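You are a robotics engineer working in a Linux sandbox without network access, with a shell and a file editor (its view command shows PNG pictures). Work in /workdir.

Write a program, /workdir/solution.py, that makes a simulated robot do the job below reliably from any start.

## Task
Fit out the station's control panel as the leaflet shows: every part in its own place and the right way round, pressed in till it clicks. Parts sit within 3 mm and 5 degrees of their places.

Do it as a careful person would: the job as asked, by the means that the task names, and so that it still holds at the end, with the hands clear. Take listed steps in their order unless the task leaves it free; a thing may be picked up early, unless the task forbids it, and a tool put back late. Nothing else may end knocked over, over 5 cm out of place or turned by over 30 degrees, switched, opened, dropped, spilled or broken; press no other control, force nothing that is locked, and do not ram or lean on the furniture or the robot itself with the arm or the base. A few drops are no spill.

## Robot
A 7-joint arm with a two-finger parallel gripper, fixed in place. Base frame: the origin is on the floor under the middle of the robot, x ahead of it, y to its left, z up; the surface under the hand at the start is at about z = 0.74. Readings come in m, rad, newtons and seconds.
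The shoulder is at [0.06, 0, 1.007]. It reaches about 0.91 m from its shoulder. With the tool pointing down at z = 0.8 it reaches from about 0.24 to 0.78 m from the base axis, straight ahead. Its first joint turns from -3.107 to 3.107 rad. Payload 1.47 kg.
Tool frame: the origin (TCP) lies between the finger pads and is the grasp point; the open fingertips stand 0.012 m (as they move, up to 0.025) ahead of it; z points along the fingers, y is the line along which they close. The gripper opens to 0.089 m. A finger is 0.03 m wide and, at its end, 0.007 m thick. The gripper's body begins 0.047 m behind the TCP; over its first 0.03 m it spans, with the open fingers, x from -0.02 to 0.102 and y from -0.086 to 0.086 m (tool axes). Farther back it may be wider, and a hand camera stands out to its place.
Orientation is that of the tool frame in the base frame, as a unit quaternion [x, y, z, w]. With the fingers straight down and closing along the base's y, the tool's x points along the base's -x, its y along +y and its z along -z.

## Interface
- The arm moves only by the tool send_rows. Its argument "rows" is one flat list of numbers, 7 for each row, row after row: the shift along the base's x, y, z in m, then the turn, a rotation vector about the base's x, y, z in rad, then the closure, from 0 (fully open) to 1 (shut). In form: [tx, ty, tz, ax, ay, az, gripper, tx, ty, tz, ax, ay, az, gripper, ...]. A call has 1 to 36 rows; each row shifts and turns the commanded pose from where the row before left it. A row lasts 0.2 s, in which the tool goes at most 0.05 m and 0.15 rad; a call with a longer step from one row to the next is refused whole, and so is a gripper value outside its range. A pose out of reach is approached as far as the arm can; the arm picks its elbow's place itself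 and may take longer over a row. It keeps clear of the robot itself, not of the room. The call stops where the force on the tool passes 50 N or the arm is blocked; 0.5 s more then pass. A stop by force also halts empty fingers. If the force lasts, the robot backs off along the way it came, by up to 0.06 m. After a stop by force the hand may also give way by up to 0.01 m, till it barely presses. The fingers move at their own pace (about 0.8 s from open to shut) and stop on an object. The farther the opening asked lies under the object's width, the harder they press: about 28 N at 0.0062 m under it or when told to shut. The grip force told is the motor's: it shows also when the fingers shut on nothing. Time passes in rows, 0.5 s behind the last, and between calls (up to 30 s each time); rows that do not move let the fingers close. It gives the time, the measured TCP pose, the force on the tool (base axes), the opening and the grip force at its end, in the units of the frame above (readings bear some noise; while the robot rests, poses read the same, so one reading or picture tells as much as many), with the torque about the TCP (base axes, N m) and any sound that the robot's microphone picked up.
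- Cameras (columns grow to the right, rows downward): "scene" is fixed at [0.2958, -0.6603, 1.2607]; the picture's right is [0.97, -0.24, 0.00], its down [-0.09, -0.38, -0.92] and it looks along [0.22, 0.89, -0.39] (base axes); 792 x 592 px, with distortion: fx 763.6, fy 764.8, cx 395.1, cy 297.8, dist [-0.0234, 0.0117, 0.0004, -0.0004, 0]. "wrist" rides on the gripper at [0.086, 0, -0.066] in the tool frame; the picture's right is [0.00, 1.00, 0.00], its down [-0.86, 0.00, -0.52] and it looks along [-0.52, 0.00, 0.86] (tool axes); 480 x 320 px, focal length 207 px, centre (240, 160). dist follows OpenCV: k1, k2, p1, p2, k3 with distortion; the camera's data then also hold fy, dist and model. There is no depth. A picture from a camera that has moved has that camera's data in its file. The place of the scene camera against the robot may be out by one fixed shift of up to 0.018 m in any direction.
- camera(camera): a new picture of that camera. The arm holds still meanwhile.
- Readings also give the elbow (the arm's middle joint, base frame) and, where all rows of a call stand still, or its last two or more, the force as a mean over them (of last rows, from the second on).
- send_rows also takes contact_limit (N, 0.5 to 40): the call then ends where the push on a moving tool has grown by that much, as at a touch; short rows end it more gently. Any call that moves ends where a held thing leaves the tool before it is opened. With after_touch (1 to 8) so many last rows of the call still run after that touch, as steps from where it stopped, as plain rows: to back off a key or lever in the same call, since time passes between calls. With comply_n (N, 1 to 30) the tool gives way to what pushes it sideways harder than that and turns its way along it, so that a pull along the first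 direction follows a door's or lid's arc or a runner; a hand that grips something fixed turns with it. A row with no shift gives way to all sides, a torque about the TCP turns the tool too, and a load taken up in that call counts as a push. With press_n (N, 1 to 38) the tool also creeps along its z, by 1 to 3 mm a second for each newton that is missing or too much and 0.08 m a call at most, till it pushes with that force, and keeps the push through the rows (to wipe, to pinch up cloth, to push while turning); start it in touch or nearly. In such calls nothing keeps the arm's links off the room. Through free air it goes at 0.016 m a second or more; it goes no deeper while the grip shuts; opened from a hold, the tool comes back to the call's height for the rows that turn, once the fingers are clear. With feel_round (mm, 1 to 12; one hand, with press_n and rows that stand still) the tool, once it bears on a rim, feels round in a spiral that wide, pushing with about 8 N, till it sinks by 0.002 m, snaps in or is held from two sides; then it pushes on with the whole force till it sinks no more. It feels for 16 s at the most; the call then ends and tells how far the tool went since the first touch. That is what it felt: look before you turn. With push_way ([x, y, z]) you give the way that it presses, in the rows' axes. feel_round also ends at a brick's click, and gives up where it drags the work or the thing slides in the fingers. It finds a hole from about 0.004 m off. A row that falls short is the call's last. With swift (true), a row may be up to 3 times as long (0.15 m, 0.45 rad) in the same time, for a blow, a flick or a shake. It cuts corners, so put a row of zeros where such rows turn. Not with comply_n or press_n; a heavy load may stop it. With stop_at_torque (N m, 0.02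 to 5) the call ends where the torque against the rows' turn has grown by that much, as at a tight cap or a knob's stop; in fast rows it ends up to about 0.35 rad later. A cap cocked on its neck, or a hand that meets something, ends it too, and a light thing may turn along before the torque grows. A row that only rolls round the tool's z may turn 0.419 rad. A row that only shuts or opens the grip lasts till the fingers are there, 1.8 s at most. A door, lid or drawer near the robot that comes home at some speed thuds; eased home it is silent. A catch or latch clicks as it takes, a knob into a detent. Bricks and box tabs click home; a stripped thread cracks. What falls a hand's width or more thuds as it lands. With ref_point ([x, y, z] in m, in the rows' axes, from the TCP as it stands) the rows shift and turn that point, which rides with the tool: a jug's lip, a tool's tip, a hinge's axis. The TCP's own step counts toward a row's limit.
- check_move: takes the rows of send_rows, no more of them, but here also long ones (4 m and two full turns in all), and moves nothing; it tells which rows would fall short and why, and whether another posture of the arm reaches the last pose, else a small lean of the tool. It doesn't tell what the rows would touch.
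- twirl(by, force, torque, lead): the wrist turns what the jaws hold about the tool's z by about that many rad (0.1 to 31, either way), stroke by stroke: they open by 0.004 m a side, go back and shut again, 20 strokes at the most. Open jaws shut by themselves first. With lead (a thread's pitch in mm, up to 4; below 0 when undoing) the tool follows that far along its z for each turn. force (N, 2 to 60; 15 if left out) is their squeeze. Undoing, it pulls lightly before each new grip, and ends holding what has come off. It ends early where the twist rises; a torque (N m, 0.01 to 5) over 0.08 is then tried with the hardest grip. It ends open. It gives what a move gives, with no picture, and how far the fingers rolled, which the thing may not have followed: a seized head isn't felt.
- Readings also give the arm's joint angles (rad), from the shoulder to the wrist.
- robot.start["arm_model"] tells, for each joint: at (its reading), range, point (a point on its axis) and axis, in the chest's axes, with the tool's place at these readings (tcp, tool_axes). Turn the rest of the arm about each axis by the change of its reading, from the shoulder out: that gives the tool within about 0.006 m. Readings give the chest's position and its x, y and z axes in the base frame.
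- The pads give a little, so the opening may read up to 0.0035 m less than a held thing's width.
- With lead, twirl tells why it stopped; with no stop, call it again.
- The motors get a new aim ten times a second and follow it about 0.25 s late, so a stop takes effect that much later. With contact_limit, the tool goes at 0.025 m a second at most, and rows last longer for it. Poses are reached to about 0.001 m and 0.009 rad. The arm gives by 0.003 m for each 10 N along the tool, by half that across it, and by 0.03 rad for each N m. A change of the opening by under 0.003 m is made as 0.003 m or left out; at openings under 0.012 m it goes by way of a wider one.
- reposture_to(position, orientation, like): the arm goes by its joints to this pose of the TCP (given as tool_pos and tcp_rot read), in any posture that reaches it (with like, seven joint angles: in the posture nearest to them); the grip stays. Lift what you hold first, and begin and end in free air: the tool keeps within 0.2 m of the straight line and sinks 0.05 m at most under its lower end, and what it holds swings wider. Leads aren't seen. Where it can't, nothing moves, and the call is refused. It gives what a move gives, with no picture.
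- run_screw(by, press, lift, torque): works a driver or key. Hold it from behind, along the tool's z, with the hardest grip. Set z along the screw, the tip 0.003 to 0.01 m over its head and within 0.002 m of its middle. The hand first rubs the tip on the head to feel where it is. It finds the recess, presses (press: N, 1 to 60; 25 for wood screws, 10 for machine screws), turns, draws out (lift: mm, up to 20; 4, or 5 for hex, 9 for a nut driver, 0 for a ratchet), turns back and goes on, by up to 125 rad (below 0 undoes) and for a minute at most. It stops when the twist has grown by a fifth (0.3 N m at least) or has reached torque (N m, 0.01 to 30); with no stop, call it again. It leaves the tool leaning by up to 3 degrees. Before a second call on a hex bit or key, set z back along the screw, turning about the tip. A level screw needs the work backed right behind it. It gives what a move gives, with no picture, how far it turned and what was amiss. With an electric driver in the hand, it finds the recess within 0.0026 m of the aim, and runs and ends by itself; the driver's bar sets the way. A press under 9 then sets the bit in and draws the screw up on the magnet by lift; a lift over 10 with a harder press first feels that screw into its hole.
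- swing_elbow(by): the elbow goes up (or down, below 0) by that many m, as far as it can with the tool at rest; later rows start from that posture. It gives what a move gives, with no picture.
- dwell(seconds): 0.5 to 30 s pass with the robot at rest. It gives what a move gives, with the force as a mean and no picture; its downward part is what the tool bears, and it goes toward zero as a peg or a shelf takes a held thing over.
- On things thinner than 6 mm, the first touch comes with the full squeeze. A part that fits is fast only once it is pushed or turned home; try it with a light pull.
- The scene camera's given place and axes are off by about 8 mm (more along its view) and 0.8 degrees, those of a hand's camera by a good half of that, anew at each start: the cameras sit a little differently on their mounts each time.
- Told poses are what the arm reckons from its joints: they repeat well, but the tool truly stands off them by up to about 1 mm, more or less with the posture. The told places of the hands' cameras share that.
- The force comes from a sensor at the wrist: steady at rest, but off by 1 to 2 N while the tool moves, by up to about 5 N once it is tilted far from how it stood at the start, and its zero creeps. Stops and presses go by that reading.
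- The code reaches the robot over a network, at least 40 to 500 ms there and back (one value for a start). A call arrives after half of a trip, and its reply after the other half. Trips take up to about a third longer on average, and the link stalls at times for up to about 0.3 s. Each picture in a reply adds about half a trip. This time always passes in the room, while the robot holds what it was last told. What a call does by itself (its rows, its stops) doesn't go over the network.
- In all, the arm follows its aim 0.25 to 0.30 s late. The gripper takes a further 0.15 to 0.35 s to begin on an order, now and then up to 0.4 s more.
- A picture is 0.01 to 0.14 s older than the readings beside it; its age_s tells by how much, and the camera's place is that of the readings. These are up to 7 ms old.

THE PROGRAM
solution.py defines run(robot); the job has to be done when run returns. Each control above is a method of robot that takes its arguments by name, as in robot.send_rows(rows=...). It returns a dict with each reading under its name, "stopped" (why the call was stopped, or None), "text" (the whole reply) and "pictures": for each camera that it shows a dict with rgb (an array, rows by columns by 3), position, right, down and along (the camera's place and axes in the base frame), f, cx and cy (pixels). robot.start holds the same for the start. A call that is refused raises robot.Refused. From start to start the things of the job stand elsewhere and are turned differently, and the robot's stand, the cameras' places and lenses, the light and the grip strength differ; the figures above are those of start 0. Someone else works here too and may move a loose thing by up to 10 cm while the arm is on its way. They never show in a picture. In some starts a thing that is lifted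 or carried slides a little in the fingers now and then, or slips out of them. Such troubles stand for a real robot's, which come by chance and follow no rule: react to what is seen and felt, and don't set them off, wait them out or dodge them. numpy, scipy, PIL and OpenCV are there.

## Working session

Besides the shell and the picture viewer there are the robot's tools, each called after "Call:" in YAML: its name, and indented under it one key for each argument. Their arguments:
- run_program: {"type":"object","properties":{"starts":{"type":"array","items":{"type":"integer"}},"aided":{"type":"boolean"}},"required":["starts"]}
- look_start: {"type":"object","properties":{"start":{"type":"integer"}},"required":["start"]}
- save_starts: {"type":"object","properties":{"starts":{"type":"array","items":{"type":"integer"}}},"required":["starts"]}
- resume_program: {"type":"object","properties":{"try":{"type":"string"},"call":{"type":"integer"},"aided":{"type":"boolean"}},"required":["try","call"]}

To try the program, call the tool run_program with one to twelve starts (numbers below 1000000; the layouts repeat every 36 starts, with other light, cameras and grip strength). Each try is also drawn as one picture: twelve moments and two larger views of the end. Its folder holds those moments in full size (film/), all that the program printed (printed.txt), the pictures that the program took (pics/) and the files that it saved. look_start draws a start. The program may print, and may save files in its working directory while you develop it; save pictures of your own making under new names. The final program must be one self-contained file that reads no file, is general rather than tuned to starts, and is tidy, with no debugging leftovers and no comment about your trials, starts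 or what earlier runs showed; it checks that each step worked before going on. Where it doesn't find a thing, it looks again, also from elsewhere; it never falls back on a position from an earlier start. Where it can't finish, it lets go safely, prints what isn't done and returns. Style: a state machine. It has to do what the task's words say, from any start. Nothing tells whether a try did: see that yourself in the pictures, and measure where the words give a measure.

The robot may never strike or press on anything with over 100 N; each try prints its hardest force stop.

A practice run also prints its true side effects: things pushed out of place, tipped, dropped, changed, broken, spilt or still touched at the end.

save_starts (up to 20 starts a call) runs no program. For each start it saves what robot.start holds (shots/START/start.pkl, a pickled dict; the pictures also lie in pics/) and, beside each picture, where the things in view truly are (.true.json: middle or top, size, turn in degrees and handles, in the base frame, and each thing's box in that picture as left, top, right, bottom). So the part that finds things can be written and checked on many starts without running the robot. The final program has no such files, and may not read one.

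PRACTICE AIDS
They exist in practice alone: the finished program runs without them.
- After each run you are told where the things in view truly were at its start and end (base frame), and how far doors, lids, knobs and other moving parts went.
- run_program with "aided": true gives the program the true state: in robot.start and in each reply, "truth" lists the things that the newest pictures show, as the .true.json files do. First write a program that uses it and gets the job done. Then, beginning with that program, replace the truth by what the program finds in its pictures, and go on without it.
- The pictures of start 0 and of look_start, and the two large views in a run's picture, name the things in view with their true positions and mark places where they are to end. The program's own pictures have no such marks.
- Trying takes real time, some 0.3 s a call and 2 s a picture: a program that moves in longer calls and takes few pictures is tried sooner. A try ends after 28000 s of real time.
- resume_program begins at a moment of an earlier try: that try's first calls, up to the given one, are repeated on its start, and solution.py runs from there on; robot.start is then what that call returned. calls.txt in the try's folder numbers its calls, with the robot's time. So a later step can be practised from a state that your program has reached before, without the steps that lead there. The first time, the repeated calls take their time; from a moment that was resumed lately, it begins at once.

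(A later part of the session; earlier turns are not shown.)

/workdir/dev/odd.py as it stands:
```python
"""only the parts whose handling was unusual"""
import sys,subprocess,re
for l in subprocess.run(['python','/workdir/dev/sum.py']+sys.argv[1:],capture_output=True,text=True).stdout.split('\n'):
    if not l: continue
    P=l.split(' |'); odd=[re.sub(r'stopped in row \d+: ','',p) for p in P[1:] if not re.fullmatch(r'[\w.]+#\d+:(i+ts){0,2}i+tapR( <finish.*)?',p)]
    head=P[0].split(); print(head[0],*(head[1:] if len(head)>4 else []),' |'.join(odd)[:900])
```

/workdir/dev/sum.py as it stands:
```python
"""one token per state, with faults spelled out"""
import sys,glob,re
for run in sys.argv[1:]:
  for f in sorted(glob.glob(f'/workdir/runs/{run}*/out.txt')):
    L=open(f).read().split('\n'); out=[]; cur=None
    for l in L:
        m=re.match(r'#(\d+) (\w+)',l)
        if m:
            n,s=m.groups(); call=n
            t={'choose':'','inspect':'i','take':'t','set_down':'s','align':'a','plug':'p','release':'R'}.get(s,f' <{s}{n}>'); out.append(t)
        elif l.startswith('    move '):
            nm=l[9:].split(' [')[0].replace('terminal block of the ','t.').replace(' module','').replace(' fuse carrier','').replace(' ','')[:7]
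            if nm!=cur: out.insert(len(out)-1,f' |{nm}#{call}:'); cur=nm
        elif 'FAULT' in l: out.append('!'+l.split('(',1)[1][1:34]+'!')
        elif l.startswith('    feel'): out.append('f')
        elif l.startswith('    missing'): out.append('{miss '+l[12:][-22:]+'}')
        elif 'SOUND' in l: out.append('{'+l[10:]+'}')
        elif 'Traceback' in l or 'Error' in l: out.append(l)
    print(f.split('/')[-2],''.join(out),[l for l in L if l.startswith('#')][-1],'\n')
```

Call:
run_program:
  starts: [68,69,70,71,72,73,74,75,76,77,78,79]

```text
start 68: the program ran to its end; ended at 1467 s after 728 calls; force stops 0; side effects: none; picture: runs/024_start68/film.png
truly, at the start (base frame, m): power module middle [0.189, 0.597, 0.761], turned -27.0 degrees; processor module middle [0.358, 0.369, 0.761], turned -58.0 degrees; input module middle [0.306, 0.784, 0.754], turned -60.0 degrees; output module middle [0.319, 0.631, 0.754], turned -97.0 degrees; analogue module middle [0.23, 0.504, 0.754], turned -84.0 degrees; end module middle [0.381, 0.692, 0.752], turned 29.0 degrees; orange terminal block middle [0.741, 0.044, 0.748], turned 6.0 degrees; green terminal block middle [0.529, 0.229, 0.748], turned -179.0 degrees; red terminal block middle [0.782, 0.14, 0.748], turned 42.0 degrees; blue terminal block middle [0.347, 0.284, 0.748], turned -61.0 degrees; memory card middle [0.421, 0.279, 0.76], turned -45.0 degrees; plug-in relay middle [0.713, 0.299, 0.751], turned -27.0 degrees; plug-in relay middle [0.575, 0.27, 0.751], turned 144.0 degrees; plug-in relay middle [0.653, 0.173, 0.751], turned 129.0 degrees; plug-in relay middle [0.63, 0.035, 0.751], turned -126.0 degrees; purple fuse carrier middle [0.635, 0.327, 0.747], turned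 -73.0 degrees
truly, at the end (base frame, m): power module middle [0.434, 0.552, 0.797], turned -45.0 degrees; processor module middle [0.465, 0.52, 0.799], turned -45.0 degrees; input module middle [0.492, 0.494, 0.796], turned -45.0 degrees; output module middle [0.513, 0.473, 0.796], turned -45.0 degrees; analogue module middle [0.534, 0.452, 0.796], turned -45.0 degrees; end module middle [0.554, 0.432, 0.784], turned -45.0 degrees; orange terminal block middle [0.438, 0.555, 0.834], turned -45.0 degrees; green terminal block middle [0.495, 0.498, 0.834], turned -45.0 degrees; red terminal block middle [0.516, 0.476, 0.834], turned -45.0 degrees; blue terminal block middle [0.537, 0.455, 0.834], turned -45.0 degrees; memory card middle [0.469, 0.524, 0.837], turned -45.0 degrees; plug-in relay middle [0.426, 0.42, 0.792], turned -45.0 degrees; plug-in relay middle [0.337, 0.51, 0.792], turned -45.0 degrees; plug-in relay middle [0.367, 0.48, 0.792], turned -45.0 degrees; plug-in relay middle [0.397, 0.45, 0.792], turned -45.0 degrees; purple fuse carrier middle [0.463, 0.384, 0.781], turned -44.0 degrees
The panel is fitted out.

start 69: the program ran to its end; ended at 1396 s after 651 calls; force stops 0; side effects: none; picture: runs/024_start69/film.png
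truly, at the start (base frame, m): power module middle [0.609, 0.295, 0.761], turned -97.0 degrees; processor module middle [0.282, 0.388, 0.761], turned 166.0 degrees; input module middle [0.418, 0.327, 0.754], turned -100.0 degrees; output module middle [0.463, 0.483, 0.754], turned 83.0 degrees; analogue module middle [0.322, 0.188, 0.754], turned 93.0 degrees; end module middle [0.493, 0.371, 0.752], turned 31.0 degrees; orange terminal block middle [0.479, -0.137, 0.748], turned -52.0 degrees; green terminal block middle [0.547, -0.156, 0.748], turned 110.0 degrees; red terminal block middle [0.435, -0.309, 0.748], turned -2.0 degrees; blue terminal block middle [0.527, -0.3, 0.748], turned -49.0 degrees; memory card middle [0.345, -0.05, 0.76], turned -90.0 degrees; plug-in relay middle [0.374, 0.006, 0.751], turned 90.0 degrees; plug-in relay middle [0.362, 0.064, 0.751], turned 168.0 degrees; plug-in relay middle [0.67, -0.272, 0.751], turned -4.0 degrees; plug-in relay middle [0.364, -0.241, 0.751], turned -88.0 degrees; purple fuse carrier middle [0.32, -0.338, 0.747], turned -174.0 degrees
truly, at the end (base frame, m): power module middle [0.547, 0.133, 0.797], turned -90.0 degrees; processor module middle [0.547, 0.089, 0.799], turned -90.0 degrees; input module middle [0.547, 0.052, 0.796], turned -90.0 degrees; output module middle [0.547, 0.022, 0.796], turned -90.0 degrees; analogue module middle [0.547, -0.008, 0.796], turned -90.0 degrees; end module middle [0.547, -0.036, 0.783], turned -90.0 degrees; orange terminal block middle [0.552, 0.133, 0.834], turned -90.0 degrees; green terminal block middle [0.552, 0.052, 0.834], turned -90.0 degrees; red terminal block middle [0.552, 0.022, 0.834], turned -90.0 degrees; blue terminal block middle [0.552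, -0.008, 0.834], turned -90.0 degrees; memory card middle [0.552, 0.089, 0.837], turned -90.0 degrees; plug-in relay middle [0.449, 0.172, 0.792], turned -90.0 degrees; plug-in relay middle [0.449, 0.13, 0.792], turned -90.0 degrees; plug-in relay middle [0.449, 0.046, 0.792], turned -90.0 degrees; plug-in relay middle [0.449, 0.088, 0.792], turned -90.0 degrees; purple fuse carrier middle [0.449, -0.006, 0.781], turned -90.0 degrees
The panel is fitted out.

start 70: the program ran to its end; ended at 1644 s after 770 calls; force stops 0; side effects: none; picture: runs/024_start70/film.png
truly, at the start (base frame, m): power module middle [0.144, 0.692, 0.761], turned 38.0 degrees; processor module middle [0.212, 0.592, 0.761], turned -27.0 degrees; input module middle [0.278, 0.695, 0.754], turned 29.0 degrees; output module middle [0.392, 0.665, 0.754], turned 75.0 degrees; analogue module middle [0.095, 0.606, 0.754], turned -60.0 degrees; end module middle [0.278, 0.472, 0.752], turned -149.0 degrees; orange terminal block middle [0.492, 0.226, 0.748], turned -158.0 degrees; green terminal block middle [0.592, 0.07, 0.748], turned -90.0 degrees; red terminal block middle [0.383, 0.32, 0.748], turned -169.0 degrees; blue terminal block middle [0.64, 0.282, 0.748], turned -38.0 degrees; memory card middle [0.421, 0.279, 0.76], turned -45.0 degrees; plug-in relay middle [0.317, 0.356, 0.751], turned 133.0 degrees; plug-in relay middle [0.737, -0.011, 0.751], turned 115.0 degrees; plug-in relay middle [0.36, 0.26, 0.751], turned 91.0 degrees; plug-in relay middle [0.707, 0.111, 0.751], turned 132.0 degrees; purple fuse carrier middle [0.698, 0.325, 0.747], turned -2.0 degrees
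truly, at the end (base frame, m): power module middle [0.434, 0.551, 0.796], turned -45.0 degrees; processor module middle [0.465, 0.52, 0.799], turned -44.0 degrees; input module middle [0.492, 0.494, 0.797], turned -45.0 degrees; output module middle [0.513, 0.473, 0.796], turned -45.0 degrees; analogue module middle [0.534, 0.452, 0.796], turned -45.0 degrees; end module middle [0.554, 0.432, 0.784], turned -45.0 degrees; orange terminal block middle [0.438, 0.555, 0.834], turned -45.0 degrees; green terminal block middle [0.496, 0.498, 0.834], turned -45.0 degrees; red terminal block middle [0.516, 0.476, 0.834], turned -45.0 degrees; blue terminal block middle [0.537, 0.455, 0.834], turned -45.0 degrees; memory card middle [0.469, 0.524, 0.837], turned -45.0 degrees; plug-in relay middle [0.367, 0.48, 0.792], turned -45.0 degrees; plug-in relay middle [0.426, 0.421, 0.792], turned -45.0 degrees; plug-in relay middle [0.337, 0.51, 0.792], turned -45.0 degrees; plug-in relay middle [0.397, 0.45, 0.792], turned -45.0 degrees; purple fuse carrier middle [0.463, 0.384, 0.781], turned -45.0 degrees
The panel is fitted out.

start 71: the program ran to its end; ended at 1448 s after 671 calls; force stops 0; side effects: none; picture: runs/024_start71/film.png
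truly, at the start (base frame, m): power module middle [0.21, 0.294, 0.761], turned 129.0 degrees; processor module middle [0.245, 0.668, 0.761], turned 146.0 degrees; input module middle [0.174, 0.487, 0.754], turned 53.0 degrees; output module middle [0.317, 0.468, 0.754], turned -81.0 degrees; analogue module middle [0.353, 0.233, 0.754], turned -11.0 degrees; end module middle [0.273, 0.552, 0.752], turned 147.0 degrees; orange terminal block middle [0.621, 0.09, 0.748], turned -84.0 degrees; green terminal block middle [0.681, -0.078, 0.748], turned -33.0 degrees; red terminal block middle [0.574, 0.152, 0.748], turned -38.0 degrees; blue terminal block middle [0.535, 0.046, 0.748], turned -179.0 degrees; memory card middle [0.421, 0.138, 0.76], turned -45.0 degrees; plug-in relay middle [0.447, 0.161, 0.752], turned 71.0 degrees; plug-in relay middle [0.775, -0.093, 0.751], turned 122.0 degrees; plug-in relay middle [0.464, 0.062, 0.751], turned 7.0 degrees; plug-in relay middle [0.679, 0.055, 0.751], turned 133.0 degrees; purple fuse carrier middle [0.743, 0.111, 0.747], turned -15.0 degrees
truly, at the end (base frame, m): power module middle [0.434, 0.41, 0.797], turned -45.0 degrees; processor module middle [0.465, 0.379, 0.799], turned -45.0 degrees; input module middle [0.492, 0.353, 0.797], turned -45.0 degrees; output module middle [0.513, 0.332, 0.796], turned -45.0 degrees; analogue module middle [0.534, 0.31, 0.796], turned -45.0 degrees; end module middle [0.553, 0.291, 0.784], turned -45.0 degrees; orange terminal block middle [0.438, 0.414, 0.834], turned -45.0 degrees; green terminal block middle [0.495, 0.356, 0.834], turned -45.0 degrees; red terminal block middle [0.516, 0.335, 0.834], turned -45.0 degrees; blue terminal block middle [0.538, 0.314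, 0.834], turned -45.0 degrees; memory card middle [0.469, 0.383, 0.837], turned -45.0 degrees; plug-in relay middle [0.426, 0.279, 0.792], turned -45.0 degrees; plug-in relay middle [0.367, 0.339, 0.792], turned -45.0 degrees; plug-in relay middle [0.397, 0.309, 0.792], turned -45.0 degrees; plug-in relay middle [0.337, 0.368, 0.792], turned -45.0 degrees; purple fuse carrier middle [0.463, 0.242, 0.781], turned -45.0 degrees
The panel is fitted out.

start 72: the program ran to its end; ended at 1319 s after 646 calls; force stops 0; side effects: none; picture: runs/024_start72/film.png
truly, at the start (base frame, m): power module middle [0.377, 0.52, 0.761], turned 92.0 degrees; processor module middle [0.146, 0.579, 0.761], turned 25.0 degrees; input module middle [0.307, 0.68, 0.754], turned 144.0 degrees; output module middle [0.195, 0.381, 0.754], turned -105.0 degrees; analogue module middle [0.297, 0.26, 0.754], turned -47.0 degrees; end module middle [0.259, 0.487, 0.752], turned 105.0 degrees; orange terminal block middle [0.507, 0.122, 0.748], turned -124.0 degrees; green terminal block middle [0.711, -0.037, 0.748], turned 98.0 degrees; red terminal block middle [0.673, 0.151, 0.748], turned -92.0 degrees; blue terminal block middle [0.468, 0.084, 0.748], turned 8.0 degrees; memory card middle [0.421, 0.138, 0.76], turned -45.0 degrees; plug-in relay middle [0.374, 0.199, 0.751], turned 166.0 degrees; plug-in relay middle [0.488, -0.004, 0.751], turned -73.0 degrees; plug-in relay middle [0.648, 0.004, 0.751], turned -76.0 degrees; plug-in relay middle [0.443, 0.17, 0.751], turned 128.0 degrees; purple fuse carrier middle [0.563, 0.166, 0.747], turned -177.0 degrees
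truly, at the end (base frame, m): power module middle [0.434, 0.41, 0.796], turned -45.0 degrees; processor module middle [0.465, 0.379, 0.799], turned -45.0 degrees; input module middle [0.491, 0.353, 0.796], turned -45.0 degrees; output module middle [0.513, 0.332, 0.796], turned -45.0 degrees; analogue module middle [0.534, 0.31, 0.796], turned -45.0 degrees; end module middle [0.554, 0.29, 0.784], turned -45.0 degrees; orange terminal block middle [0.438, 0.414, 0.834], turned -45.0 degrees; green terminal block middle [0.495, 0.356, 0.834], turned -45.0 degrees; red terminal block middle [0.516, 0.335, 0.834], turned -45.0 degrees; blue terminal block middle [0.537, 0.314, 0.834], turned -45.0 degrees; memory card middle [0.469, 0.383, 0.837], turned -45.0 degrees; plug-in relay middle [0.337, 0.368, 0.792], turned -45.0 degrees; plug-in relay middle [0.397, 0.309, 0.792], turned -45.0 degrees; plug-in relay middle [0.367, 0.339, 0.792], turned -45.0 degrees; plug-in relay middle [0.426, 0.279, 0.792], turned -45.0 degrees; purple fuse carrier middle [0.463, 0.242, 0.781], turned -45.0 degrees
The panel is fitted out.

start 73: the program ran to its end; ended at 1448 s after 682 calls; force stops 0; side effects: none; picture: runs/024_start73/film.png
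truly, at the start (base frame, m): power module middle [0.195, 0.407, 0.761], turned 118.0 degrees; processor module middle [0.264, 0.6, 0.761], turned 152.0 degrees; input module middle [0.189, 0.547, 0.754], turned 31.0 degrees; output module middle [0.228, 0.79, 0.754], turned 86.0 degrees; analogue module middle [0.116, 0.472, 0.754], turned 52.0 degrees; end module middle [0.15, 0.672, 0.752], turned -23.0 degrees; orange terminal block middle [0.282, 0.3, 0.748], turned 156.0 degrees; green terminal block middle [0.804, 0.274, 0.748], turned -164.0 degrees; red terminal block middle [0.631, 0.29, 0.748], turned -156.0 degrees; blue terminal block middle [0.601, 0.2, 0.748], turned -151.0 degrees; memory card middle [0.385, 0.244, 0.76], turned -45.0 degrees; plug-in relay middle [0.579, 0.129, 0.751], turned -89.0 degrees; plug-in relay middle [0.533, 0.175, 0.751], turned 150.0 degrees; plug-in relay middle [0.559, 0.245, 0.751], turned -50.0 degrees; plug-in relay middle [0.694, 0.11, 0.751], turned -131.0 degrees; purple fuse carrier middle [0.79, 0.354, 0.747], turned 123.0 degrees
truly, at the end (base frame, m): power module middle [0.399, 0.516, 0.797], turned -45.0 degrees; processor module middle [0.43, 0.485, 0.799], turned -45.0 degrees; input module middle [0.456, 0.459, 0.796], turned -45.0 degrees; output module middle [0.477, 0.438, 0.796], turned -45.0 degrees; analogue module middle [0.499, 0.416, 0.796], turned -45.0 degrees; end module middle [0.518, 0.397, 0.783], turned -45.0 degrees; orange terminal block middle [0.402, 0.519, 0.834], turned -45.0 degrees; green terminal block middle [0.46, 0.462, 0.834], turned -45.0 degrees; red terminal block middle [0.481, 0.441, 0.834], turned -45.0 degrees; blue terminal block middle [0.502, 0.42, 0.834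], turned -45.0 degrees; memory card middle [0.433, 0.489, 0.837], turned -45.0 degrees; plug-in relay middle [0.361, 0.415, 0.792], turned -45.0 degrees; plug-in relay middle [0.302, 0.475, 0.793], turned -45.0 degrees; plug-in relay middle [0.391, 0.386, 0.793], turned -45.0 degrees; plug-in relay middle [0.332, 0.445, 0.792], turned -45.0 degrees; purple fuse carrier middle [0.428, 0.348, 0.781], turned -45.0 degrees
The panel is fitted out.

start 74: the program ran to its end; ended at 1587 s after 742 calls; force stops 0; side effects: none; picture: runs/024_start74/film.png
truly, at the start (base frame, m): power module middle [0.267, 0.765, 0.761], turned -31.0 degrees; processor module middle [0.171, 0.706, 0.761], turned -29.0 degrees; input module middle [0.123, 0.469, 0.754], turned -126.0 degrees; output module middle [0.225, 0.526, 0.754], turned -5.0 degrees; analogue module middle [0.302, 0.626, 0.754], turned 159.0 degrees; end module middle [0.253, 0.341, 0.752], turned -7.0 degrees; orange terminal block middle [0.632, 0.281, 0.748], turned 9.0 degrees; green terminal block middle [0.692, 0.368, 0.748], turned 47.0 degrees; red terminal block middle [0.562, 0.154, 0.748], turned 122.0 degrees; blue terminal block middle [0.495, 0.164, 0.748], turned -20.0 degrees; memory card middle [0.385, 0.244, 0.76], turned -45.0 degrees; plug-in relay middle [0.596, 0.348, 0.751], turned -147.0 degrees; plug-in relay middle [0.524, 0.247, 0.751], turned -54.0 degrees; plug-in relay middle [0.735, 0.13, 0.751], turned -151.0 degrees; plug-in relay middle [0.648, 0.163, 0.751], turned 103.0 degrees; purple fuse carrier middle [0.798, 0.376, 0.747], turned 176.0 degrees
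truly, at the end (base frame, m): power module middle [0.399, 0.516, 0.796], turned -45.0 degrees; processor module middle [0.43, 0.485, 0.799], turned -45.0 degrees; input module middle [0.456, 0.459, 0.797], turned -45.0 degrees; output module middle [0.477, 0.438, 0.796], turned -45.0 degrees; analogue module middle [0.499, 0.416, 0.797], turned -45.0 degrees; end module middle [0.518, 0.396, 0.784], turned -45.0 degrees; orange terminal block middle [0.402, 0.52, 0.834], turned -45.0 degrees; green terminal block middle [0.459, 0.462, 0.834], turned -45.0 degrees; red terminal block middle [0.481, 0.441, 0.834], turned -45.0 degrees; blue terminal block middle [0.502, 0.42, 0.834], turned -45.0 degrees; memory card middle [0.433, 0.489, 0.837], turned -45.0 degrees; plug-in relay middle [0.391, 0.385, 0.792], turned -45.0 degrees; plug-in relay middle [0.332, 0.445, 0.792], turned -45.0 degrees; plug-in relay middle [0.302, 0.474, 0.792], turned -45.0 degrees; plug-in relay middle [0.361, 0.415, 0.792], turned -45.0 degrees; purple fuse carrier middle [0.428, 0.348, 0.781], turned -45.0 degrees
The panel is fitted out.

start 75: the program ran to its end; ended at 1527 s after 698 calls; force stops 0; side effects: none; picture: runs/024_start75/film.png
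truly, at the start (base frame, m): power module middle [0.346, 0.278, 0.761], turned 179.0 degrees; processor module middle [0.342, 0.02, 0.761], turned -77.0 degrees; input module middle [0.533, 0.263, 0.754], turned -19.0 degrees; output module middle [0.318, -0.116, 0.754], turned 100.0 degrees; analogue module middle [0.348, 0.156, 0.754], turned 9.0 degrees; end module middle [0.576, 0.158, 0.752], turned -170.0 degrees; orange terminal block middle [0.366, -0.513, 0.748], turned 71.0 degrees; green terminal block middle [0.45, -0.283, 0.748], turned -135.0 degrees; red terminal block middle [0.331, -0.407, 0.748], turned -146.0 degrees; blue terminal block middle [0.624, -0.317, 0.748], turned -45.0 degrees; memory card middle [0.345, -0.2, 0.76], turned -90.0 degrees; plug-in relay middle [0.612, -0.483, 0.751], turned 121.0 degrees; plug-in relay middle [0.396, -0.371, 0.751], turned 176.0 degrees; plug-in relay middle [0.304, -0.219, 0.751], turned 173.0 degrees; plug-in relay middle [0.668, -0.252, 0.751], turned -178.0 degrees; purple fuse carrier middle [0.348, -0.297, 0.747], turned -12.0 degrees
truly, at the end (base frame, m): power module middle [0.547, -0.017, 0.797], turned -90.0 degrees; processor module middle [0.547, -0.061, 0.799], turned -90.0 degrees; input module middle [0.547, -0.098, 0.796], turned -90.0 degrees; output module middle [0.547, -0.128, 0.796], turned -90.0 degrees; analogue module middle [0.547, -0.158, 0.796], turned -90.0 degrees; end module middle [0.547, -0.186, 0.783], turned -90.0 degrees; orange terminal block middle [0.552, -0.017, 0.834], turned -89.0 degrees; green terminal block middle [0.552, -0.098, 0.834], turned -90.0 degrees; red terminal block middle [0.552, -0.128, 0.834], turned -90.0 degrees; blue terminal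 block middle [0.552, -0.158, 0.834], turned -90.0 degrees; memory card middle [0.552, -0.061, 0.837], turned -90.0 degrees; plug-in relay middle [0.449, -0.02, 0.792], turned -90.0 degrees; plug-in relay middle [0.449, 0.022, 0.792], turned -90.0 degrees; plug-in relay middle [0.449, -0.104, 0.792], turned -90.0 degrees; plug-in relay middle [0.449, -0.062, 0.792], turned -90.0 degrees; purple fuse carrier middle [0.449, -0.156, 0.781], turned -90.0 degrees
The panel is fitted out.

start 76: the program ran to its end; ended at 1388 s after 670 calls; force stops 0; side effects: none; picture: runs/024_start76/film.png
truly, at the start (base frame, m): power module middle [0.21, 0.382, 0.761], turned -137.0 degrees; processor module middle [0.082, 0.643, 0.761], turned 45.0 degrees; input module middle [0.513, 0.552, 0.754], turned 53.0 degrees; output module middle [0.138, 0.495, 0.754], turned -153.0 degrees; analogue module middle [0.299, 0.284, 0.754], turned -130.0 degrees; end module middle [0.232, 0.635, 0.752], turned -36.0 degrees; orange terminal block middle [0.587, 0.262, 0.748], turned -40.0 degrees; green terminal block middle [0.77, 0.251, 0.748], turned -42.0 degrees; red terminal block middle [0.435, 0.164, 0.748], turned -157.0 degrees; blue terminal block middle [0.647, 0.121, 0.748], turned 127.0 degrees; memory card middle [0.385, 0.244, 0.76], turned -45.0 degrees; plug-in relay middle [0.551, 0.141, 0.751], turned 42.0 degrees; plug-in relay middle [0.731, 0.282, 0.751], turned -155.0 degrees; plug-in relay middle [0.471, 0.223, 0.751], turned -155.0 degrees; plug-in relay middle [0.647, 0.196, 0.751], turned 46.0 degrees; purple fuse carrier middle [0.348, 0.327, 0.747], turned 36.0 degrees
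truly, at the end (base frame, m): power module middle [0.399, 0.516, 0.797], turned -45.0 degrees; processor module middle [0.43, 0.485, 0.799], turned -45.0 degrees; input module middle [0.456, 0.459, 0.797], turned -45.0 degrees; output module middle [0.477, 0.438, 0.796], turned -45.0 degrees; analogue module middle [0.498, 0.416, 0.797], turned -45.0 degrees; end module middle [0.518, 0.396, 0.784], turned -45.0 degrees; orange terminal block middle [0.402, 0.519, 0.834], turned -45.0 degrees; green terminal block middle [0.46, 0.463, 0.834], turned -45.0 degrees; red terminal block middle [0.481, 0.441, 0.834], turned -45.0 degrees; blue terminal block middle [0.502, 0.42, 0.834], turned -45.0 degrees; memory card middle [0.434, 0.489, 0.837], turned -45.0 degrees; plug-in relay middle [0.332, 0.445, 0.792], turned -45.0 degrees; plug-in relay middle [0.302, 0.474, 0.792], turned -45.0 degrees; plug-in relay middle [0.391, 0.385, 0.792], turned -45.0 degrees; plug-in relay middle [0.361, 0.415, 0.792], turned -45.0 degrees; purple fuse carrier middle [0.428, 0.348, 0.781], turned -45.0 degrees
The panel is fitted out.

start 77: the program ran to its end; ended at 1332 s after 647 calls; force stops 0; side effects: none; picture: runs/024_start77/film.png
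truly, at the start (base frame, m): power module middle [0.042, 0.713, 0.761], turned -100.0 degrees; processor module middle [0.056, 0.551, 0.761], turned 57.0 degrees; input module middle [0.214, 0.727, 0.754], turned 168.0 degrees; output module middle [0.105, 0.628, 0.754], turned 149.0 degrees; analogue module middle [0.271, 0.64, 0.754], turned -107.0 degrees; end module middle [0.158, 0.526, 0.752], turned -152.0 degrees; orange terminal block middle [0.242, 0.428, 0.748], turned -57.0 degrees; green terminal block middle [0.282, 0.38, 0.748], turned 134.0 degrees; red terminal block middle [0.608, 0.247, 0.748], turned 69.0 degrees; blue terminal block middle [0.491, 0.23, 0.748], turned 66.0 degrees; memory card middle [0.35, 0.279, 0.76], turned -45.0 degrees; plug-in relay middle [0.744, 0.309, 0.751], turned 100.0 degrees; plug-in relay middle [0.575, 0.174, 0.751], turned -146.0 degrees; plug-in relay middle [0.46, 0.098, 0.751], turned 95.0 degrees; plug-in relay middle [0.716, 0.099, 0.751], turned -118.0 degrees; purple fuse carrier middle [0.716, 0.432, 0.747], turned -92.0 degrees
truly, at the end (base frame, m): power module middle [0.364, 0.551, 0.797], turned -45.0 degrees; processor module middle [0.395, 0.521, 0.799], turned -45.0 degrees; input module middle [0.421, 0.494, 0.796], turned -45.0 degrees; output module middle [0.442, 0.473, 0.796], turned -45.0 degrees; analogue module middle [0.463, 0.452, 0.797], turned -45.0 degrees; end module middle [0.483, 0.432, 0.784], turned -45.0 degrees; orange terminal block middle [0.367, 0.555, 0.834], turned -45.0 degrees; green terminal block middle [0.424, 0.498, 0.834], turned -45.0 degrees; red terminal block middle [0.446, 0.476, 0.834], turned -45.0 degrees; blue terminal block middle [0.467,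 0.456, 0.834], turned -45.0 degrees; memory card middle [0.398, 0.525, 0.837], turned -45.0 degrees; plug-in relay middle [0.267, 0.51, 0.792], turned -45.0 degrees; plug-in relay middle [0.326, 0.45, 0.792], turned -45.0 degrees; plug-in relay middle [0.356, 0.421, 0.792], turned -45.0 degrees; plug-in relay middle [0.296, 0.48, 0.792], turned -45.0 degrees; purple fuse carrier middle [0.392, 0.384, 0.781], turned -45.0 degrees
The panel is fitted out.

start 78: the program ran to its end; ended at 1585 s after 728 calls; force stops 0; side effects: none; picture: runs/024_start78/film.png
truly, at the start (base frame, m): power module middle [0.187, 0.58, 0.761], turned 120.0 degrees; processor module middle [0.305, 0.593, 0.761], turned -160.0 degrees; input module middle [0.174, 0.449, 0.754], turned 21.0 degrees; output module middle [0.244, 0.652, 0.754], turned 46.0 degrees; analogue module middle [0.248, 0.373, 0.754], turned 45.0 degrees; end module middle [0.299, 0.312, 0.752], turned -8.0 degrees; orange terminal block middle [0.277, 0.249, 0.748], turned -135.0 degrees; green terminal block middle [0.545, 0.198, 0.748], turned 123.0 degrees; red terminal block middle [0.704, 0.134, 0.748], turned 22.0 degrees; blue terminal block middle [0.736, 0.068, 0.748], turned -8.0 degrees; memory card middle [0.421, 0.209, 0.76], turned -45.0 degrees; plug-in relay middle [0.432, 0.131, 0.751], turned -31.0 degrees; plug-in relay middle [0.371, 0.239, 0.751], turned 164.0 degrees; plug-in relay middle [0.585, 0.068, 0.751], turned -103.0 degrees; plug-in relay middle [0.647, 0.291, 0.751], turned -54.0 degrees; purple fuse carrier middle [0.848, 0.294, 0.747], turned 100.0 degrees
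truly, at the end (base frame, m): power module middle [0.434, 0.481, 0.797], turned -45.0 degrees; processor module middle [0.465, 0.45, 0.799], turned -45.0 degrees; input module middle [0.492, 0.423, 0.796], turned -45.0 degrees; output module middle [0.513, 0.402, 0.796], turned -45.0 degrees; analogue module middle [0.534, 0.381, 0.796], turned -45.0 degrees; end module middle [0.554, 0.361, 0.784], turned -45.0 degrees; orange terminal block middle [0.438, 0.484, 0.834], turned -45.0 degrees; green terminal block middle [0.495, 0.427, 0.834], turned -45.0 degrees; red terminal block middle [0.516, 0.406, 0.834], turned -45.0 degrees; blue terminal block middle [0.538, 0.384, 0.834], turned -45.0 degrees; memory card middle [0.469, 0.453, 0.837], turned 135.0 degrees; plug-in relay middle [0.397, 0.38, 0.792], turned -45.0 degrees; plug-in relay middle [0.337, 0.439, 0.792], turned -45.0 degrees; plug-in relay middle [0.367, 0.409, 0.792], turned -45.0 degrees; plug-in relay middle [0.426, 0.35, 0.792], turned -45.0 degrees; purple fuse carrier middle [0.463, 0.313, 0.781], turned -45.0 degrees
The panel is fitted out.

start 79: the program ran to its end; ended at 1386 s after 655 calls; force stops 0; side effects: none; picture: runs/024_start79/film.png
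truly, at the start (base frame, m): power module middle [0.188, 0.68, 0.761], turned -101.0 degrees; processor module middle [0.197, 0.409, 0.761], turned 122.0 degrees; input module middle [0.299, 0.723, 0.754], turned 20.0 degrees; output module middle [0.298, 0.515, 0.754], turned -42.0 degrees; analogue module middle [0.272, 0.337, 0.754], turned 176.0 degrees; end module middle [0.226, 0.494, 0.752], turned 55.0 degrees; orange terminal block middle [0.378, 0.263, 0.748], turned -56.0 degrees; green terminal block middle [0.473, 0.123, 0.748], turned -57.0 degrees; red terminal block middle [0.608, 0.008, 0.748], turned 65.0 degrees; blue terminal block middle [0.701, 0.179, 0.748], turned -9.0 degrees; memory card middle [0.421, 0.209, 0.76], turned -45.0 degrees; plug-in relay middle [0.727, 0.282, 0.751], turned -51.0 degrees; plug-in relay middle [0.577, 0.135, 0.751], turned -89.0 degrees; plug-in relay middle [0.356, 0.186, 0.751], turned 118.0 degrees; plug-in relay middle [0.684, 0.045, 0.751], turned 15.0 degrees; purple fuse carrier middle [0.748, 0.014, 0.747], turned -16.0 degrees
truly, at the end (base frame, m): power module middle [0.434, 0.481, 0.797], turned -45.0 degrees; processor module middle [0.465, 0.45, 0.799], turned -45.0 degrees; input module middle [0.492, 0.423, 0.796], turned -45.0 degrees; output module middle [0.513, 0.402, 0.796], turned -45.0 degrees; analogue module middle [0.534, 0.381, 0.797], turned -45.0 degrees; end module middle [0.554, 0.361, 0.783], turned -45.0 degrees; orange terminal block middle [0.438, 0.484, 0.834], turned -45.0 degrees; green terminal block middle [0.495, 0.427, 0.834], turned -45.0 degrees; red terminal block middle [0.516, 0.406, 0.834], turned -45.0 degrees; blue terminal block middle [0.537, 0.384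, 0.834], turned -45.0 degrees; memory card middle [0.469, 0.454, 0.837], turned -45.0 degrees; plug-in relay middle [0.397, 0.38, 0.792], turned -45.0 degrees; plug-in relay middle [0.337, 0.439, 0.792], turned -45.0 degrees; plug-in relay middle [0.367, 0.409, 0.792], turned -45.0 degrees; plug-in relay middle [0.426, 0.35, 0.792], turned -45.0 degrees; purple fuse carrier middle [0.463, 0.313, 0.781], turned -45.0 degrees
The panel is fitted out.
```

```bash
cd /workdir && ls && ls dev && python dev/odd.py 024 | head -100
```

```text
dev
pics
runs
shots
solution.py
src
start0
tools_a.py
v
build.py
cal.pkl
col.pkl
crop.py
drops.py
ds.py
dv.py
e1.py
e2.py
e3.py
e4.py
e5.py
e6.py
e7.py
ed.py
final_v1.py
geo.py
inhand.pkl
kin.py
leaf.pkl
mont.py
odd.py
pic.py
pic2.py
plugs.py
raw.py
scene0.pkl
scene15.pkl
scene18.pkl
scene3.pkl
scene6.pkl
scene9.pkl
seg.sh
slips.py
slips2.py
src_v1
sum.py
survey.py
t1.py
t10.py
t11.py
t12.py
t13.py
t14.py
t15.py
t16.py
t17.py
t18.py
t19.py
t2.py
t20.py
t21.py
t22.py
t23.py
t24.py
t25.py
t3.py
t30.py
t31.py
t32.py
t33.py
t34.py
t35.py
t36.py
t37.py
t38.py
t39.py
t4.py
t40.py
t41.py
t42.py
t43.py
t44.py
t45.py
t46.py
t47.py
t48.py
t5.py
t6.py
t7.py
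t8.py
t9.py
ways.pkl
wrap.py
xlib.py
024_start68 <find_panel0> <survey4> <find_leaflet23> <calibrate23> <find_parts34> process#63:iitsit!the held thing ! <recover81> <search83>itapR |outputf#148:itsitsita!the held thing! <recover180> <search182>itsitsitapR |relay2f#456:itsita!the held thing! <recover473> <search475>itapR |relay4f#529:itsitsitap <try_pull566>ap <try_pull579> <put_away581>sitapR |purplef#605:it!the fingers did not close on the ! <recover610> <search612>{miss ple fuse carrier -3.00}itsitsitapR
024_start69 <find_panel0> <survey4> <find_leaflet18> <calibrate18> <find_parts28> 
024_start70 <find_panel0> <survey4> <find_leaflet19> <calibrate19> <find_parts30> powerfl#30:itsita!fell short')! <recover47>a!fell short')! <recover50>a!fell short')! <recover53>a!fell short')! <recover56> <put_away58>s!the part did not reach the bench'! <recover61> <put_away63>siitapR |analogu#189:its!the held thing ! <recover196> <search198>itsitsita!the part met something over its s! <recover238> <search240>{miss low fuse carrier -2.84}{miss ple fuse carrier -1.48}itsitsitapR |relay2f#529:it!the fingers did not close on the ! <recover534> <search536>{miss relay 2 -3.00}itsitapR |relay3f#572:itsita!the held thing! <recover590> <search592>itsitapR
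024_start71 <find_panel0> <survey4> <find_leaflet23> <calibrate23> <find_parts33> process#62:it!the fingers did not close on the ! <recover72> <search74>{miss processor module -2.56}itsitapR |memoryc#376:it!the held thing ! <recover381> <search383>itapR |relay1f#405:its!the held thing! <recover411> <search413>itsitsitapR
024_start72 <find_panel0> <survey4> <find_leaflet23> <calibrate23> <find_parts33> t.input#269:it!the fingers did not close on the ! <recover274> <search276>{miss the input module -3.00}itsitsitapR
024_start73 <find_panel0> <survey4> <find_leaflet23> <calibrate23> <find_parts34> t.outpu#320:its!the held thing! <recover326> <search328>itsitsitapR |relay4f#524:its!the held thing! <recover530> <search532>itsitapR
024_start74 <find_panel0> <survey4> <find_leaflet28> <calibrate28> <find_parts39> powerfl#39:its!the part did not reach the bench'! <recover47> <put_away49>sitsitapR |t.input#280:it!the held thing ! <recover285> <search287>itsiitsitapR |relay4f#512:itsitsita!the held thing ! <recover540> <search542> |relay4p#548:its |yellowf#627:i <search629>itsitapR |whitefl#668:itsita!the held thing ! <recover685> <search687>ita!the held thing! <recover716> <search718>itapR <finish741> #741 finish t=1584 real=967 
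024_start75 <find_panel0> <survey4> <find_leaflet18> <calibrate18> <find_parts33> analogu#155:its!the held thing ! <recover161> <search163>itsitapR |t.power#225:itsitap <try_pull250>ap <try_pull261> <put_away263>sitap <try_pull283>apR |whitefl#642:itsitsita!the held thing ! <recover672> <search674>itapR <finish697> #697 finish t=1524 real=938 
024_start76 <find_panel0> <survey4> <find_leaflet23> <calibrate23> <find_parts34> process#62:itsi <search75>itapR |analogu#168:its!the held thing ! <recover174> <search176>itsitapR |endflat#212:it!the held thing ! <recover217> <search219>itsitapR |purplef#555:itsits!the held thing! <recover572> <search574>itsitapR
024_start77 <find_panel0> <survey4> <find_leaflet19> <calibrate19> <find_parts29> 
024_start78 <find_panel0> <survey4> <find_leaflet23> <calibrate23> <find_parts34> memoryc#380:ita!the held thing ! <recover386> <search388> <read_card394> |relay1f#401:its |relay3f#412:its |relay4f#558:its!the held thing! <recover564> <search566>itsitsitapR
024_start79 <find_panel0> <survey4> <find_leaflet23> <calibrate23> <find_parts34> process#74:i <search76>itsitapR |whitefl#591:its!the held thing! <recover597> <search599>itsitsita!the part met something over its s! <recover640>apR <finish654> #654 finish t=1384 real=886 
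```

```bash
cd /workdir && cat dev/build.py && wc -l src/*
```

```text
"""build.py dev [stop] | resume RUN CALL [STATE] [stop] | final"""
import sys,glob,re,pickle,base64
src=''.join(open(f).read() for f in sorted(glob.glob('/workdir/src/*.py')))
def records(run):
    f=open(f"/workdir/runs/{run}/log.pkl",'rb')
    while True:
        try: yield pickle.load(f)
        except Exception: return
if __name__=='__main__':
    mode=sys.argv[1]
    if mode=='final':
        src=re.sub(r'(?m)^ *(note|mark)\(.*\n','',src).replace(' as trouble:',':')
    else:
        first,res,stop=0,None,0
        if mode=='resume':
            R=list(records(sys.argv[2])); first=int(sys.argv[3])
            st=[r for r in R if r[0]=='state' and r[1]==first and (len(sys.argv)<5 or sys.argv[4] in('-',r[2]))][0]
            res=base64.b64encode(pickle.dumps(dict(st[3],state=st[2],start=R[0][2]))).decode()
            if len(sys.argv)>5: stop=int(sys.argv[5])
        elif len(sys.argv)>2: stop=int(sys.argv[2])
        import os; drops={int(a[:-1]):a[-1] for a in os.environ.get('DROPS','').split()}
        src+=f'\n_DROPS={drops}; _CHANCE={os.environ.get("CHANCE",1)}; _SEED={os.environ.get("SEED",0)}; _FIRST={first}; _STOP={stop}; _RESUME={res!r}\n'+open('/workdir/dev/wrap.py').read()
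    compile(src,'s','exec'); open('/workdir/solution.py','w').write(src)
   70 src/a_head.py
  201 src/b_shapes.py
  262 src/c_vision.py
  234 src/d_find.py
  169 src/e_arm.py
  118 src/f_room.py
  291 src/g_scene.py
  234 src/h_plan.py
  396 src/i_job.py
 1975 total
```

```bash
cd /workdir && cat src/a_head.py src/b_shapes.py
```

```text
"""Fit out the control panel as its leaflet shows.

A state machine finds the panel and the loose parts with the wrist camera, by fitting box
models to its pictures.  Part by part, in the leaflet's order, it stands the part up on a
free spot of the bench, takes it from above, measures how it sits in the fingers, plugs it
in and presses it home.  Lengths are in metres, except in the shapes, which are in mm.
"""
import itertools
from collections import namedtuple

import cv2
import numpy as np
from scipy import ndimage
from scipy.spatial.transform import Rotation

MM = 0.001
BENCH_Z = 0.74
EX, EY, UP = np.eye(3)


# ---------------------------------------------------------------- poses

def unit(v):
    return v / (np.linalg.norm(v, axis=-1, keepdims=True) + 1e-12)


def turn(rotvec):
    return cv2.Rodrigues(np.asarray(rotvec, float))[0]


def turn_of(R):
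    return Rotation.from_matrix(R).as_rotvec()


def pose(R=None, p=(0, 0, 0)):
    T = np.eye(4)
    if R is not None:
        T[:3, :3] = R
    T[:3, 3] = p
    return T


def inverse(T):
    return pose(T[:3, :3].T, -T[:3, :3].T @ T[:3, 3])


def carry(T, points):
    return points @ T[:3, :3].T + T[:3, 3]


def shifted(T, by):
    """One pose or several, moved along the base's axes."""
    out = T.copy()
    out[..., :3, 3] += by
    return out


def heading(v):
    return float(np.arctan2(v[1], v[0]))


def wrap(angle):
    return (angle + np.pi) % (2 * np.pi) - np.pi


def gap_between(A, B):
    """Distance and angle between two poses."""
    cos = (np.sum(A[:3, :3] * B[:3, :3]) - 1) / 2
    return np.linalg.norm(A[:3, 3] - B[:3, 3]), np.arccos(np.clip(cos, -1, 1))


# ---------------------------------------------------------------- shapes

COLOURS = {
    'bench': (122, 140, 155), 'floor': (32, 31, 36), 'black': (14, 17, 22), 'coal': (32, 35, 39),
    'grey': (128, 131, 132), 'white': (200, 203, 196), 'green': (25, 135, 58), 'red': (180, 28, 22),
    'blue': (20, 88, 175), 'orange': (205, 120, 20), 'amber': (205, 108, 18), 'purple': (95, 45, 142),
    'yellow': (200, 172, 10), 'steel': (170, 174, 177), 'plate': (170, 173, 175), 'duct': (160, 162, 164),
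    'rail': (150, 145, 130), 'rack': (44, 54, 62), 'gold': (205, 168, 62), 'socket': (30, 68, 155),
    'beige': (135, 135, 122), 'paper': (190, 190, 178),
}
COLOUR_NAMES = list(COLOURS)
PALETTE = np.array(list(COLOURS.values()), np.float32)
FILM = 0.06
LEAFLET_LEAN = np.radians(30)
BAYS = ((-83, 42), (-39, 42), (-2, 28), (28, 28), (58, 28), (86, 24))
RELAY_X, FUSE_X = (-122, -80, -38, 4), (56, 90, 124)
RELAY_PINS = ((-7.6, -9.8), (7.6, -9.8), (-5, 9.8), (5, 9.8))
RACK_Y, RAIL_Y, CROWN_Y = 38, -60, 5
BAY_FLOOR, RELAY_TOP, FUSE_FLOOR, CARD_FLOOR = 25.5, 37.5, 28.5, 4


def box(x, y, z, colour, bevel=0.0):
    """One box from three ranges; a single number is a width about zero."""
    ranges = [sorted(r) if np.ndim(r) else (-r / 2, r / 2) for r in (x, y, z)]
    return [(*np.transpose(ranges), colour, bevel)]


def about(middle, width):
    return middle - width / 2, middle + width / 2


def walls(x, y, outer, inner, z, colour):
    """The four walls of a pocket centred on x, y."""
    out = []
    for s in (-1, 1):
        out += box((x + s * inner[0] / 2, x + s * outer[0] / 2), about(y, outer[1]), z, colour)
        out += box(about(x, inner[0]), (y + s * inner[1] / 2, y + s * outer[1] / 2), z, colour)
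    return out


def grown(boxes, by):
    return [(lo - by, hi + by, *rest) for lo, hi, *rest in boxes]


def moved_boxes(boxes, by):
    return [(lo + by, hi + by, *rest) for lo, hi, *rest in boxes]


class Shape:
    """A rigid thing made of coloured boxes, with points spread along its edges."""

    def __init__(self, boxes, spacing=1.5):
        self.boxes = boxes
        self.lo = np.array([b[0] for b in boxes]) * MM
        self.hi = np.array([b[1] for b in boxes]) * MM
        self.colour = np.array([COLOUR_NAMES.index(b[2]) for b in boxes])
        self.bounds = np.array([self.lo.min(0), self.hi.max(0)])
        self.middle = self.bounds.mean(0)
        self.size = self.bounds[1] - self.bounds[0]
        self.bulky = np.flatnonzero((self.hi - self.lo).min(1) > 0.9 * MM)
        self.corners = np.where(np.indices((2, 2, 2)).reshape(3, 8).T, self.hi[:, None], self.lo[:, None])
        points, axes, owners, sides = [], [], [], []
        for i, (lo, hi) in enumerate(zip(self.lo, self.hi)):
            size, inset = hi - lo, boxes[i][3] * MM
            for axis, s1, s2 in itertools.product(range(3), (-1, 1), (-1, 1)):
                side = np.roll([0, s1, s2], axis)
                if size[axis] < 1.5 * MM or np.any((size < 0.2 * MM) & (side < 0)):
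                    continue
                n = max(1, int(size[axis] / (spacing * MM)) - 1)
                along = (np.arange(n) - (n - 1) / 2) * spacing * MM
                points.append((lo + hi) / 2 + side * (size / 2 - inset) + np.outer(along, np.eye(3)[axis]))
                axes += [axis] * n
                owners += [i] * n
                sides += [side] * n
        self.edge_point = np.vstack(points)
        self.edge_axis, self.edge_owner, self.edge_side = np.array(axes), np.array(owners), np.array(sides)

    def keep_edges_near(self, point, radius):
        near = np.linalg.norm(self.edge_point - point, axis=1) < radius
        self.edge_point, self.edge_axis = self.edge_point[near], self.edge_axis[near]
        self.edge_owner, self.edge_side = self.edge_owner[near], self.edge_side[near]
        return self

    def cast(self, origin, rays):
        """For each ray: where along it the shape is first met (inf for never), which box, which axis."""
        step = (1 / np.where(np.abs(rays) < 1e-9, 1e-9, rays)).astype(np.float32)
        lo, hi = (self.lo - origin).astype(np.float32), (self.hi - origin).astype(np.float32)
        enter, leave = 0, np.inf
        for k in range(3):
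            a, b = np.outer(step[:, k], lo[:, k]), np.outer(step[:, k], hi[:, k])
            enter, leave = np.maximum(enter, np.minimum(a, b)), np.minimum(leave, np.maximum(a, b))
        enter[enter >= leave] = np.inf
        first = enter.argmin(1)
        axis = np.minimum(lo[first] * step, hi[first] * step).argmax(1)
        return enter[np.arange(len(rays)), first], first, axis

    def seen_from(self, eye, n):
        """Surface points spread evenly over the outline, their colours, and the outline's area."""
        ahead = unit(self.middle - eye)
        side = unit(np.cross(ahead, (0.38, 0.53, 0.76)))
        frame = np.array([side, np.cross(ahead, side)])
        spans = 1.1 * np.abs(frame) @ self.size
        grid = (np.indices((n, n)).reshape(2, -1).T + 0.5) / n - 0.5
        rays = self.middle - eye + (grid * spans) @ frame
        reach, which, _ = self.cast(eye, rays)
        hit = np.isfinite(reach)
        return eye + rays[hit] * reach[hit, None], self.colour[which[hit]], spans.prod() * hit.mean()


def module_shape(width, top, colour, crown):
    out = box(width, 50, (8, top), colour, 0.25) + box(width - 6, 44, (0, 8), 'black')
    out += box(width - 3.4, (-24, -17), (top, top + FILM), 'black' if colour == 'white' else 'white')
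    for z in np.arange(16, top - 7, 5):
        out += box(width - 8, (25, 25 + FILM), about(z, 1.6), 'black')
    if crown == 'socket':
        out += walls(0, CROWN_Y, (17.8, 35.8), (12.6, 30.6), (top, top + 6), 'black')
    elif crown == 'slot':
        out += walls(0, CROWN_Y, (31, 10), (25, 3.6), (top, top + 10.5), 'steel')
    return Shape(out)


def terminal_shape(colour):
    out = box(16, 34, (6, 24), colour, 0.2) + box(12, 30, (0, 6), colour)
    for y in np.arange(-12.5, 13, 5):
        out += box(about(4, 3.8), about(y, 3.4), (24, 24 + FILM), 'black')
        out += box(about(-3.5, 3.3), about(y, 3.3), (24, 24.3), 'steel')
    return Shape(out, 1.2)


def relay_shape():
    out = box(22, 28, (11, 43.3), 'orange', 0.4) + box(22, 28, (7, 11), 'black', 0.2)
    out += box(10, (-12, -5), (43.3, 44), 'blue')
    for x, y in RELAY_PINS:
        out += box(about(x, 2), about(y, 2), (0, 7), 'steel')
    return Shape(out, 1.2)


def fuse_shape(colour):
    return Shape(box(15, 30, (7, 25), colour, 0.25) + box(11, 26, (0, 7), 'black'), 1.2)


def card_shape():
    return Shape(box(24, 3, (0, 32), 'yellow'), 1.2)


def holder_shape(with_card):
    out = box(54, 20, (0, CARD_FLOOR), 'black') + walls(0, 0, (31, 10), (25, 3.6), (CARD_FLOOR, 12), 'black')
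    return Shape(out + (box(24, 3, (CARD_FLOOR, CARD_FLOOR + 32), 'yellow') if with_card else []))


def leaflet_shape(thickness, height):
    """The sheet, with z up its slope and y into its back."""
    return Shape(box(420, (0, thickness), (0, height), 'paper'), 5)


def panel_shape():
    out = box(310, (-104.3, 105.7), (9, 12), 'plate') + box((-134, 130), (84, 104), (12, 30), 'duct')
    out += box(290, about(RACK_Y, 35), (12, 19.5), 'rail') + box(290, about(RAIL_Y, 35), (12, 19.5), 'rail')
    left, right, top = -105, 99, BAY_FLOOR + 8
    out += box((-107, 101), about(RACK_Y, 56), (19.5, BAY_FLOOR), 'rack')
    for s in (-1, 1):
        out += box((left, right), (RACK_Y + s * 22.3, RACK_Y + s * 26), (BAY_FLOOR, top), 'rack')
    ends = [left] + [x + s * (w - 5.4) / 2 for x, w in BAYS for s in (-1, 1)] + [right]
    for a, b in zip(ends[::2], ends[1::2]):
        out += box((a, b), about(RACK_Y, 44.6), (BAY_FLOOR, top), 'rack')
    for x, _ in BAYS:
        out += box(about(x, 6.3), about(RACK_Y, 28.5), (BAY_FLOOR, BAY_FLOOR + FILM), 'gold')
    for x in (-112.8, 106.8):
        out += box(about(x, 10.2), about(RACK_Y, 44), (19.5, 35.5), 'duct')
    for x in RELAY_X:
        out += box(about(x, 28.5), about(RAIL_Y, 61.5), (19.5, 27.5), 'socket')
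        out += box(about(x, 28.5), about(RAIL_Y, 29), (27.5, RELAY_TOP), 'socket')
        for u, v in RELAY_PINS:
            out += box(about(x + u, 3.7), about(RAIL_Y + v, 3.7), (RELAY_TOP, RELAY_TOP + FILM), 'black')
    for x in FUSE_X:
        out += box(about(x, 19), about(RAIL_Y, 58), (19.5, FUSE_FLOOR), 'beige')
        out += walls(x, RAIL_Y, (17.8, 32.8), (11.6, 26.6), (FUSE_FLOOR, FUSE_FLOOR + 7), 'beige')
    return Shape(out, 2.0)


def fingertip_reach(opening):
    """How far the fingertips stand ahead of the TCP at this opening."""
    return np.sqrt(0.055 ** 2 - (opening / 2 - 0.009) ** 2) - 0.030


def finger_boxes(opening):
    w, tip = opening / MM / 2, fingertip_reach(opening) / MM
    out = []
    for s in (-1, 1):
        for x, y, z in ((31, (0, 7.5), (38, 0)), (18, (7, 13), (42, 8)), (30, (0, 20), (56, 38)),
                        (30, (0, 34), (72, 52)), (30, (0, 51), (92, 66))):
            out += box(x, (s * (w + y[0]), s * (w + y[1])), (tip - z[0], tip - z[1]), 'black')
    return out


def body_boxes():
    """The gripper's housing, the camera on its stalk, and the flange."""
    return (box(48, 104, (-60, -47), 'white') + box(62, 104, (-85, -60), 'white')
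            + box(76, 104, (-195, -85), 'white') + box((-57, -32), 34, (-124, -84), 'black')
            + box((74, 113), 26, (-104, -68), 'black') + box((36, 90), 14, (-132, -88), 'black'))
```

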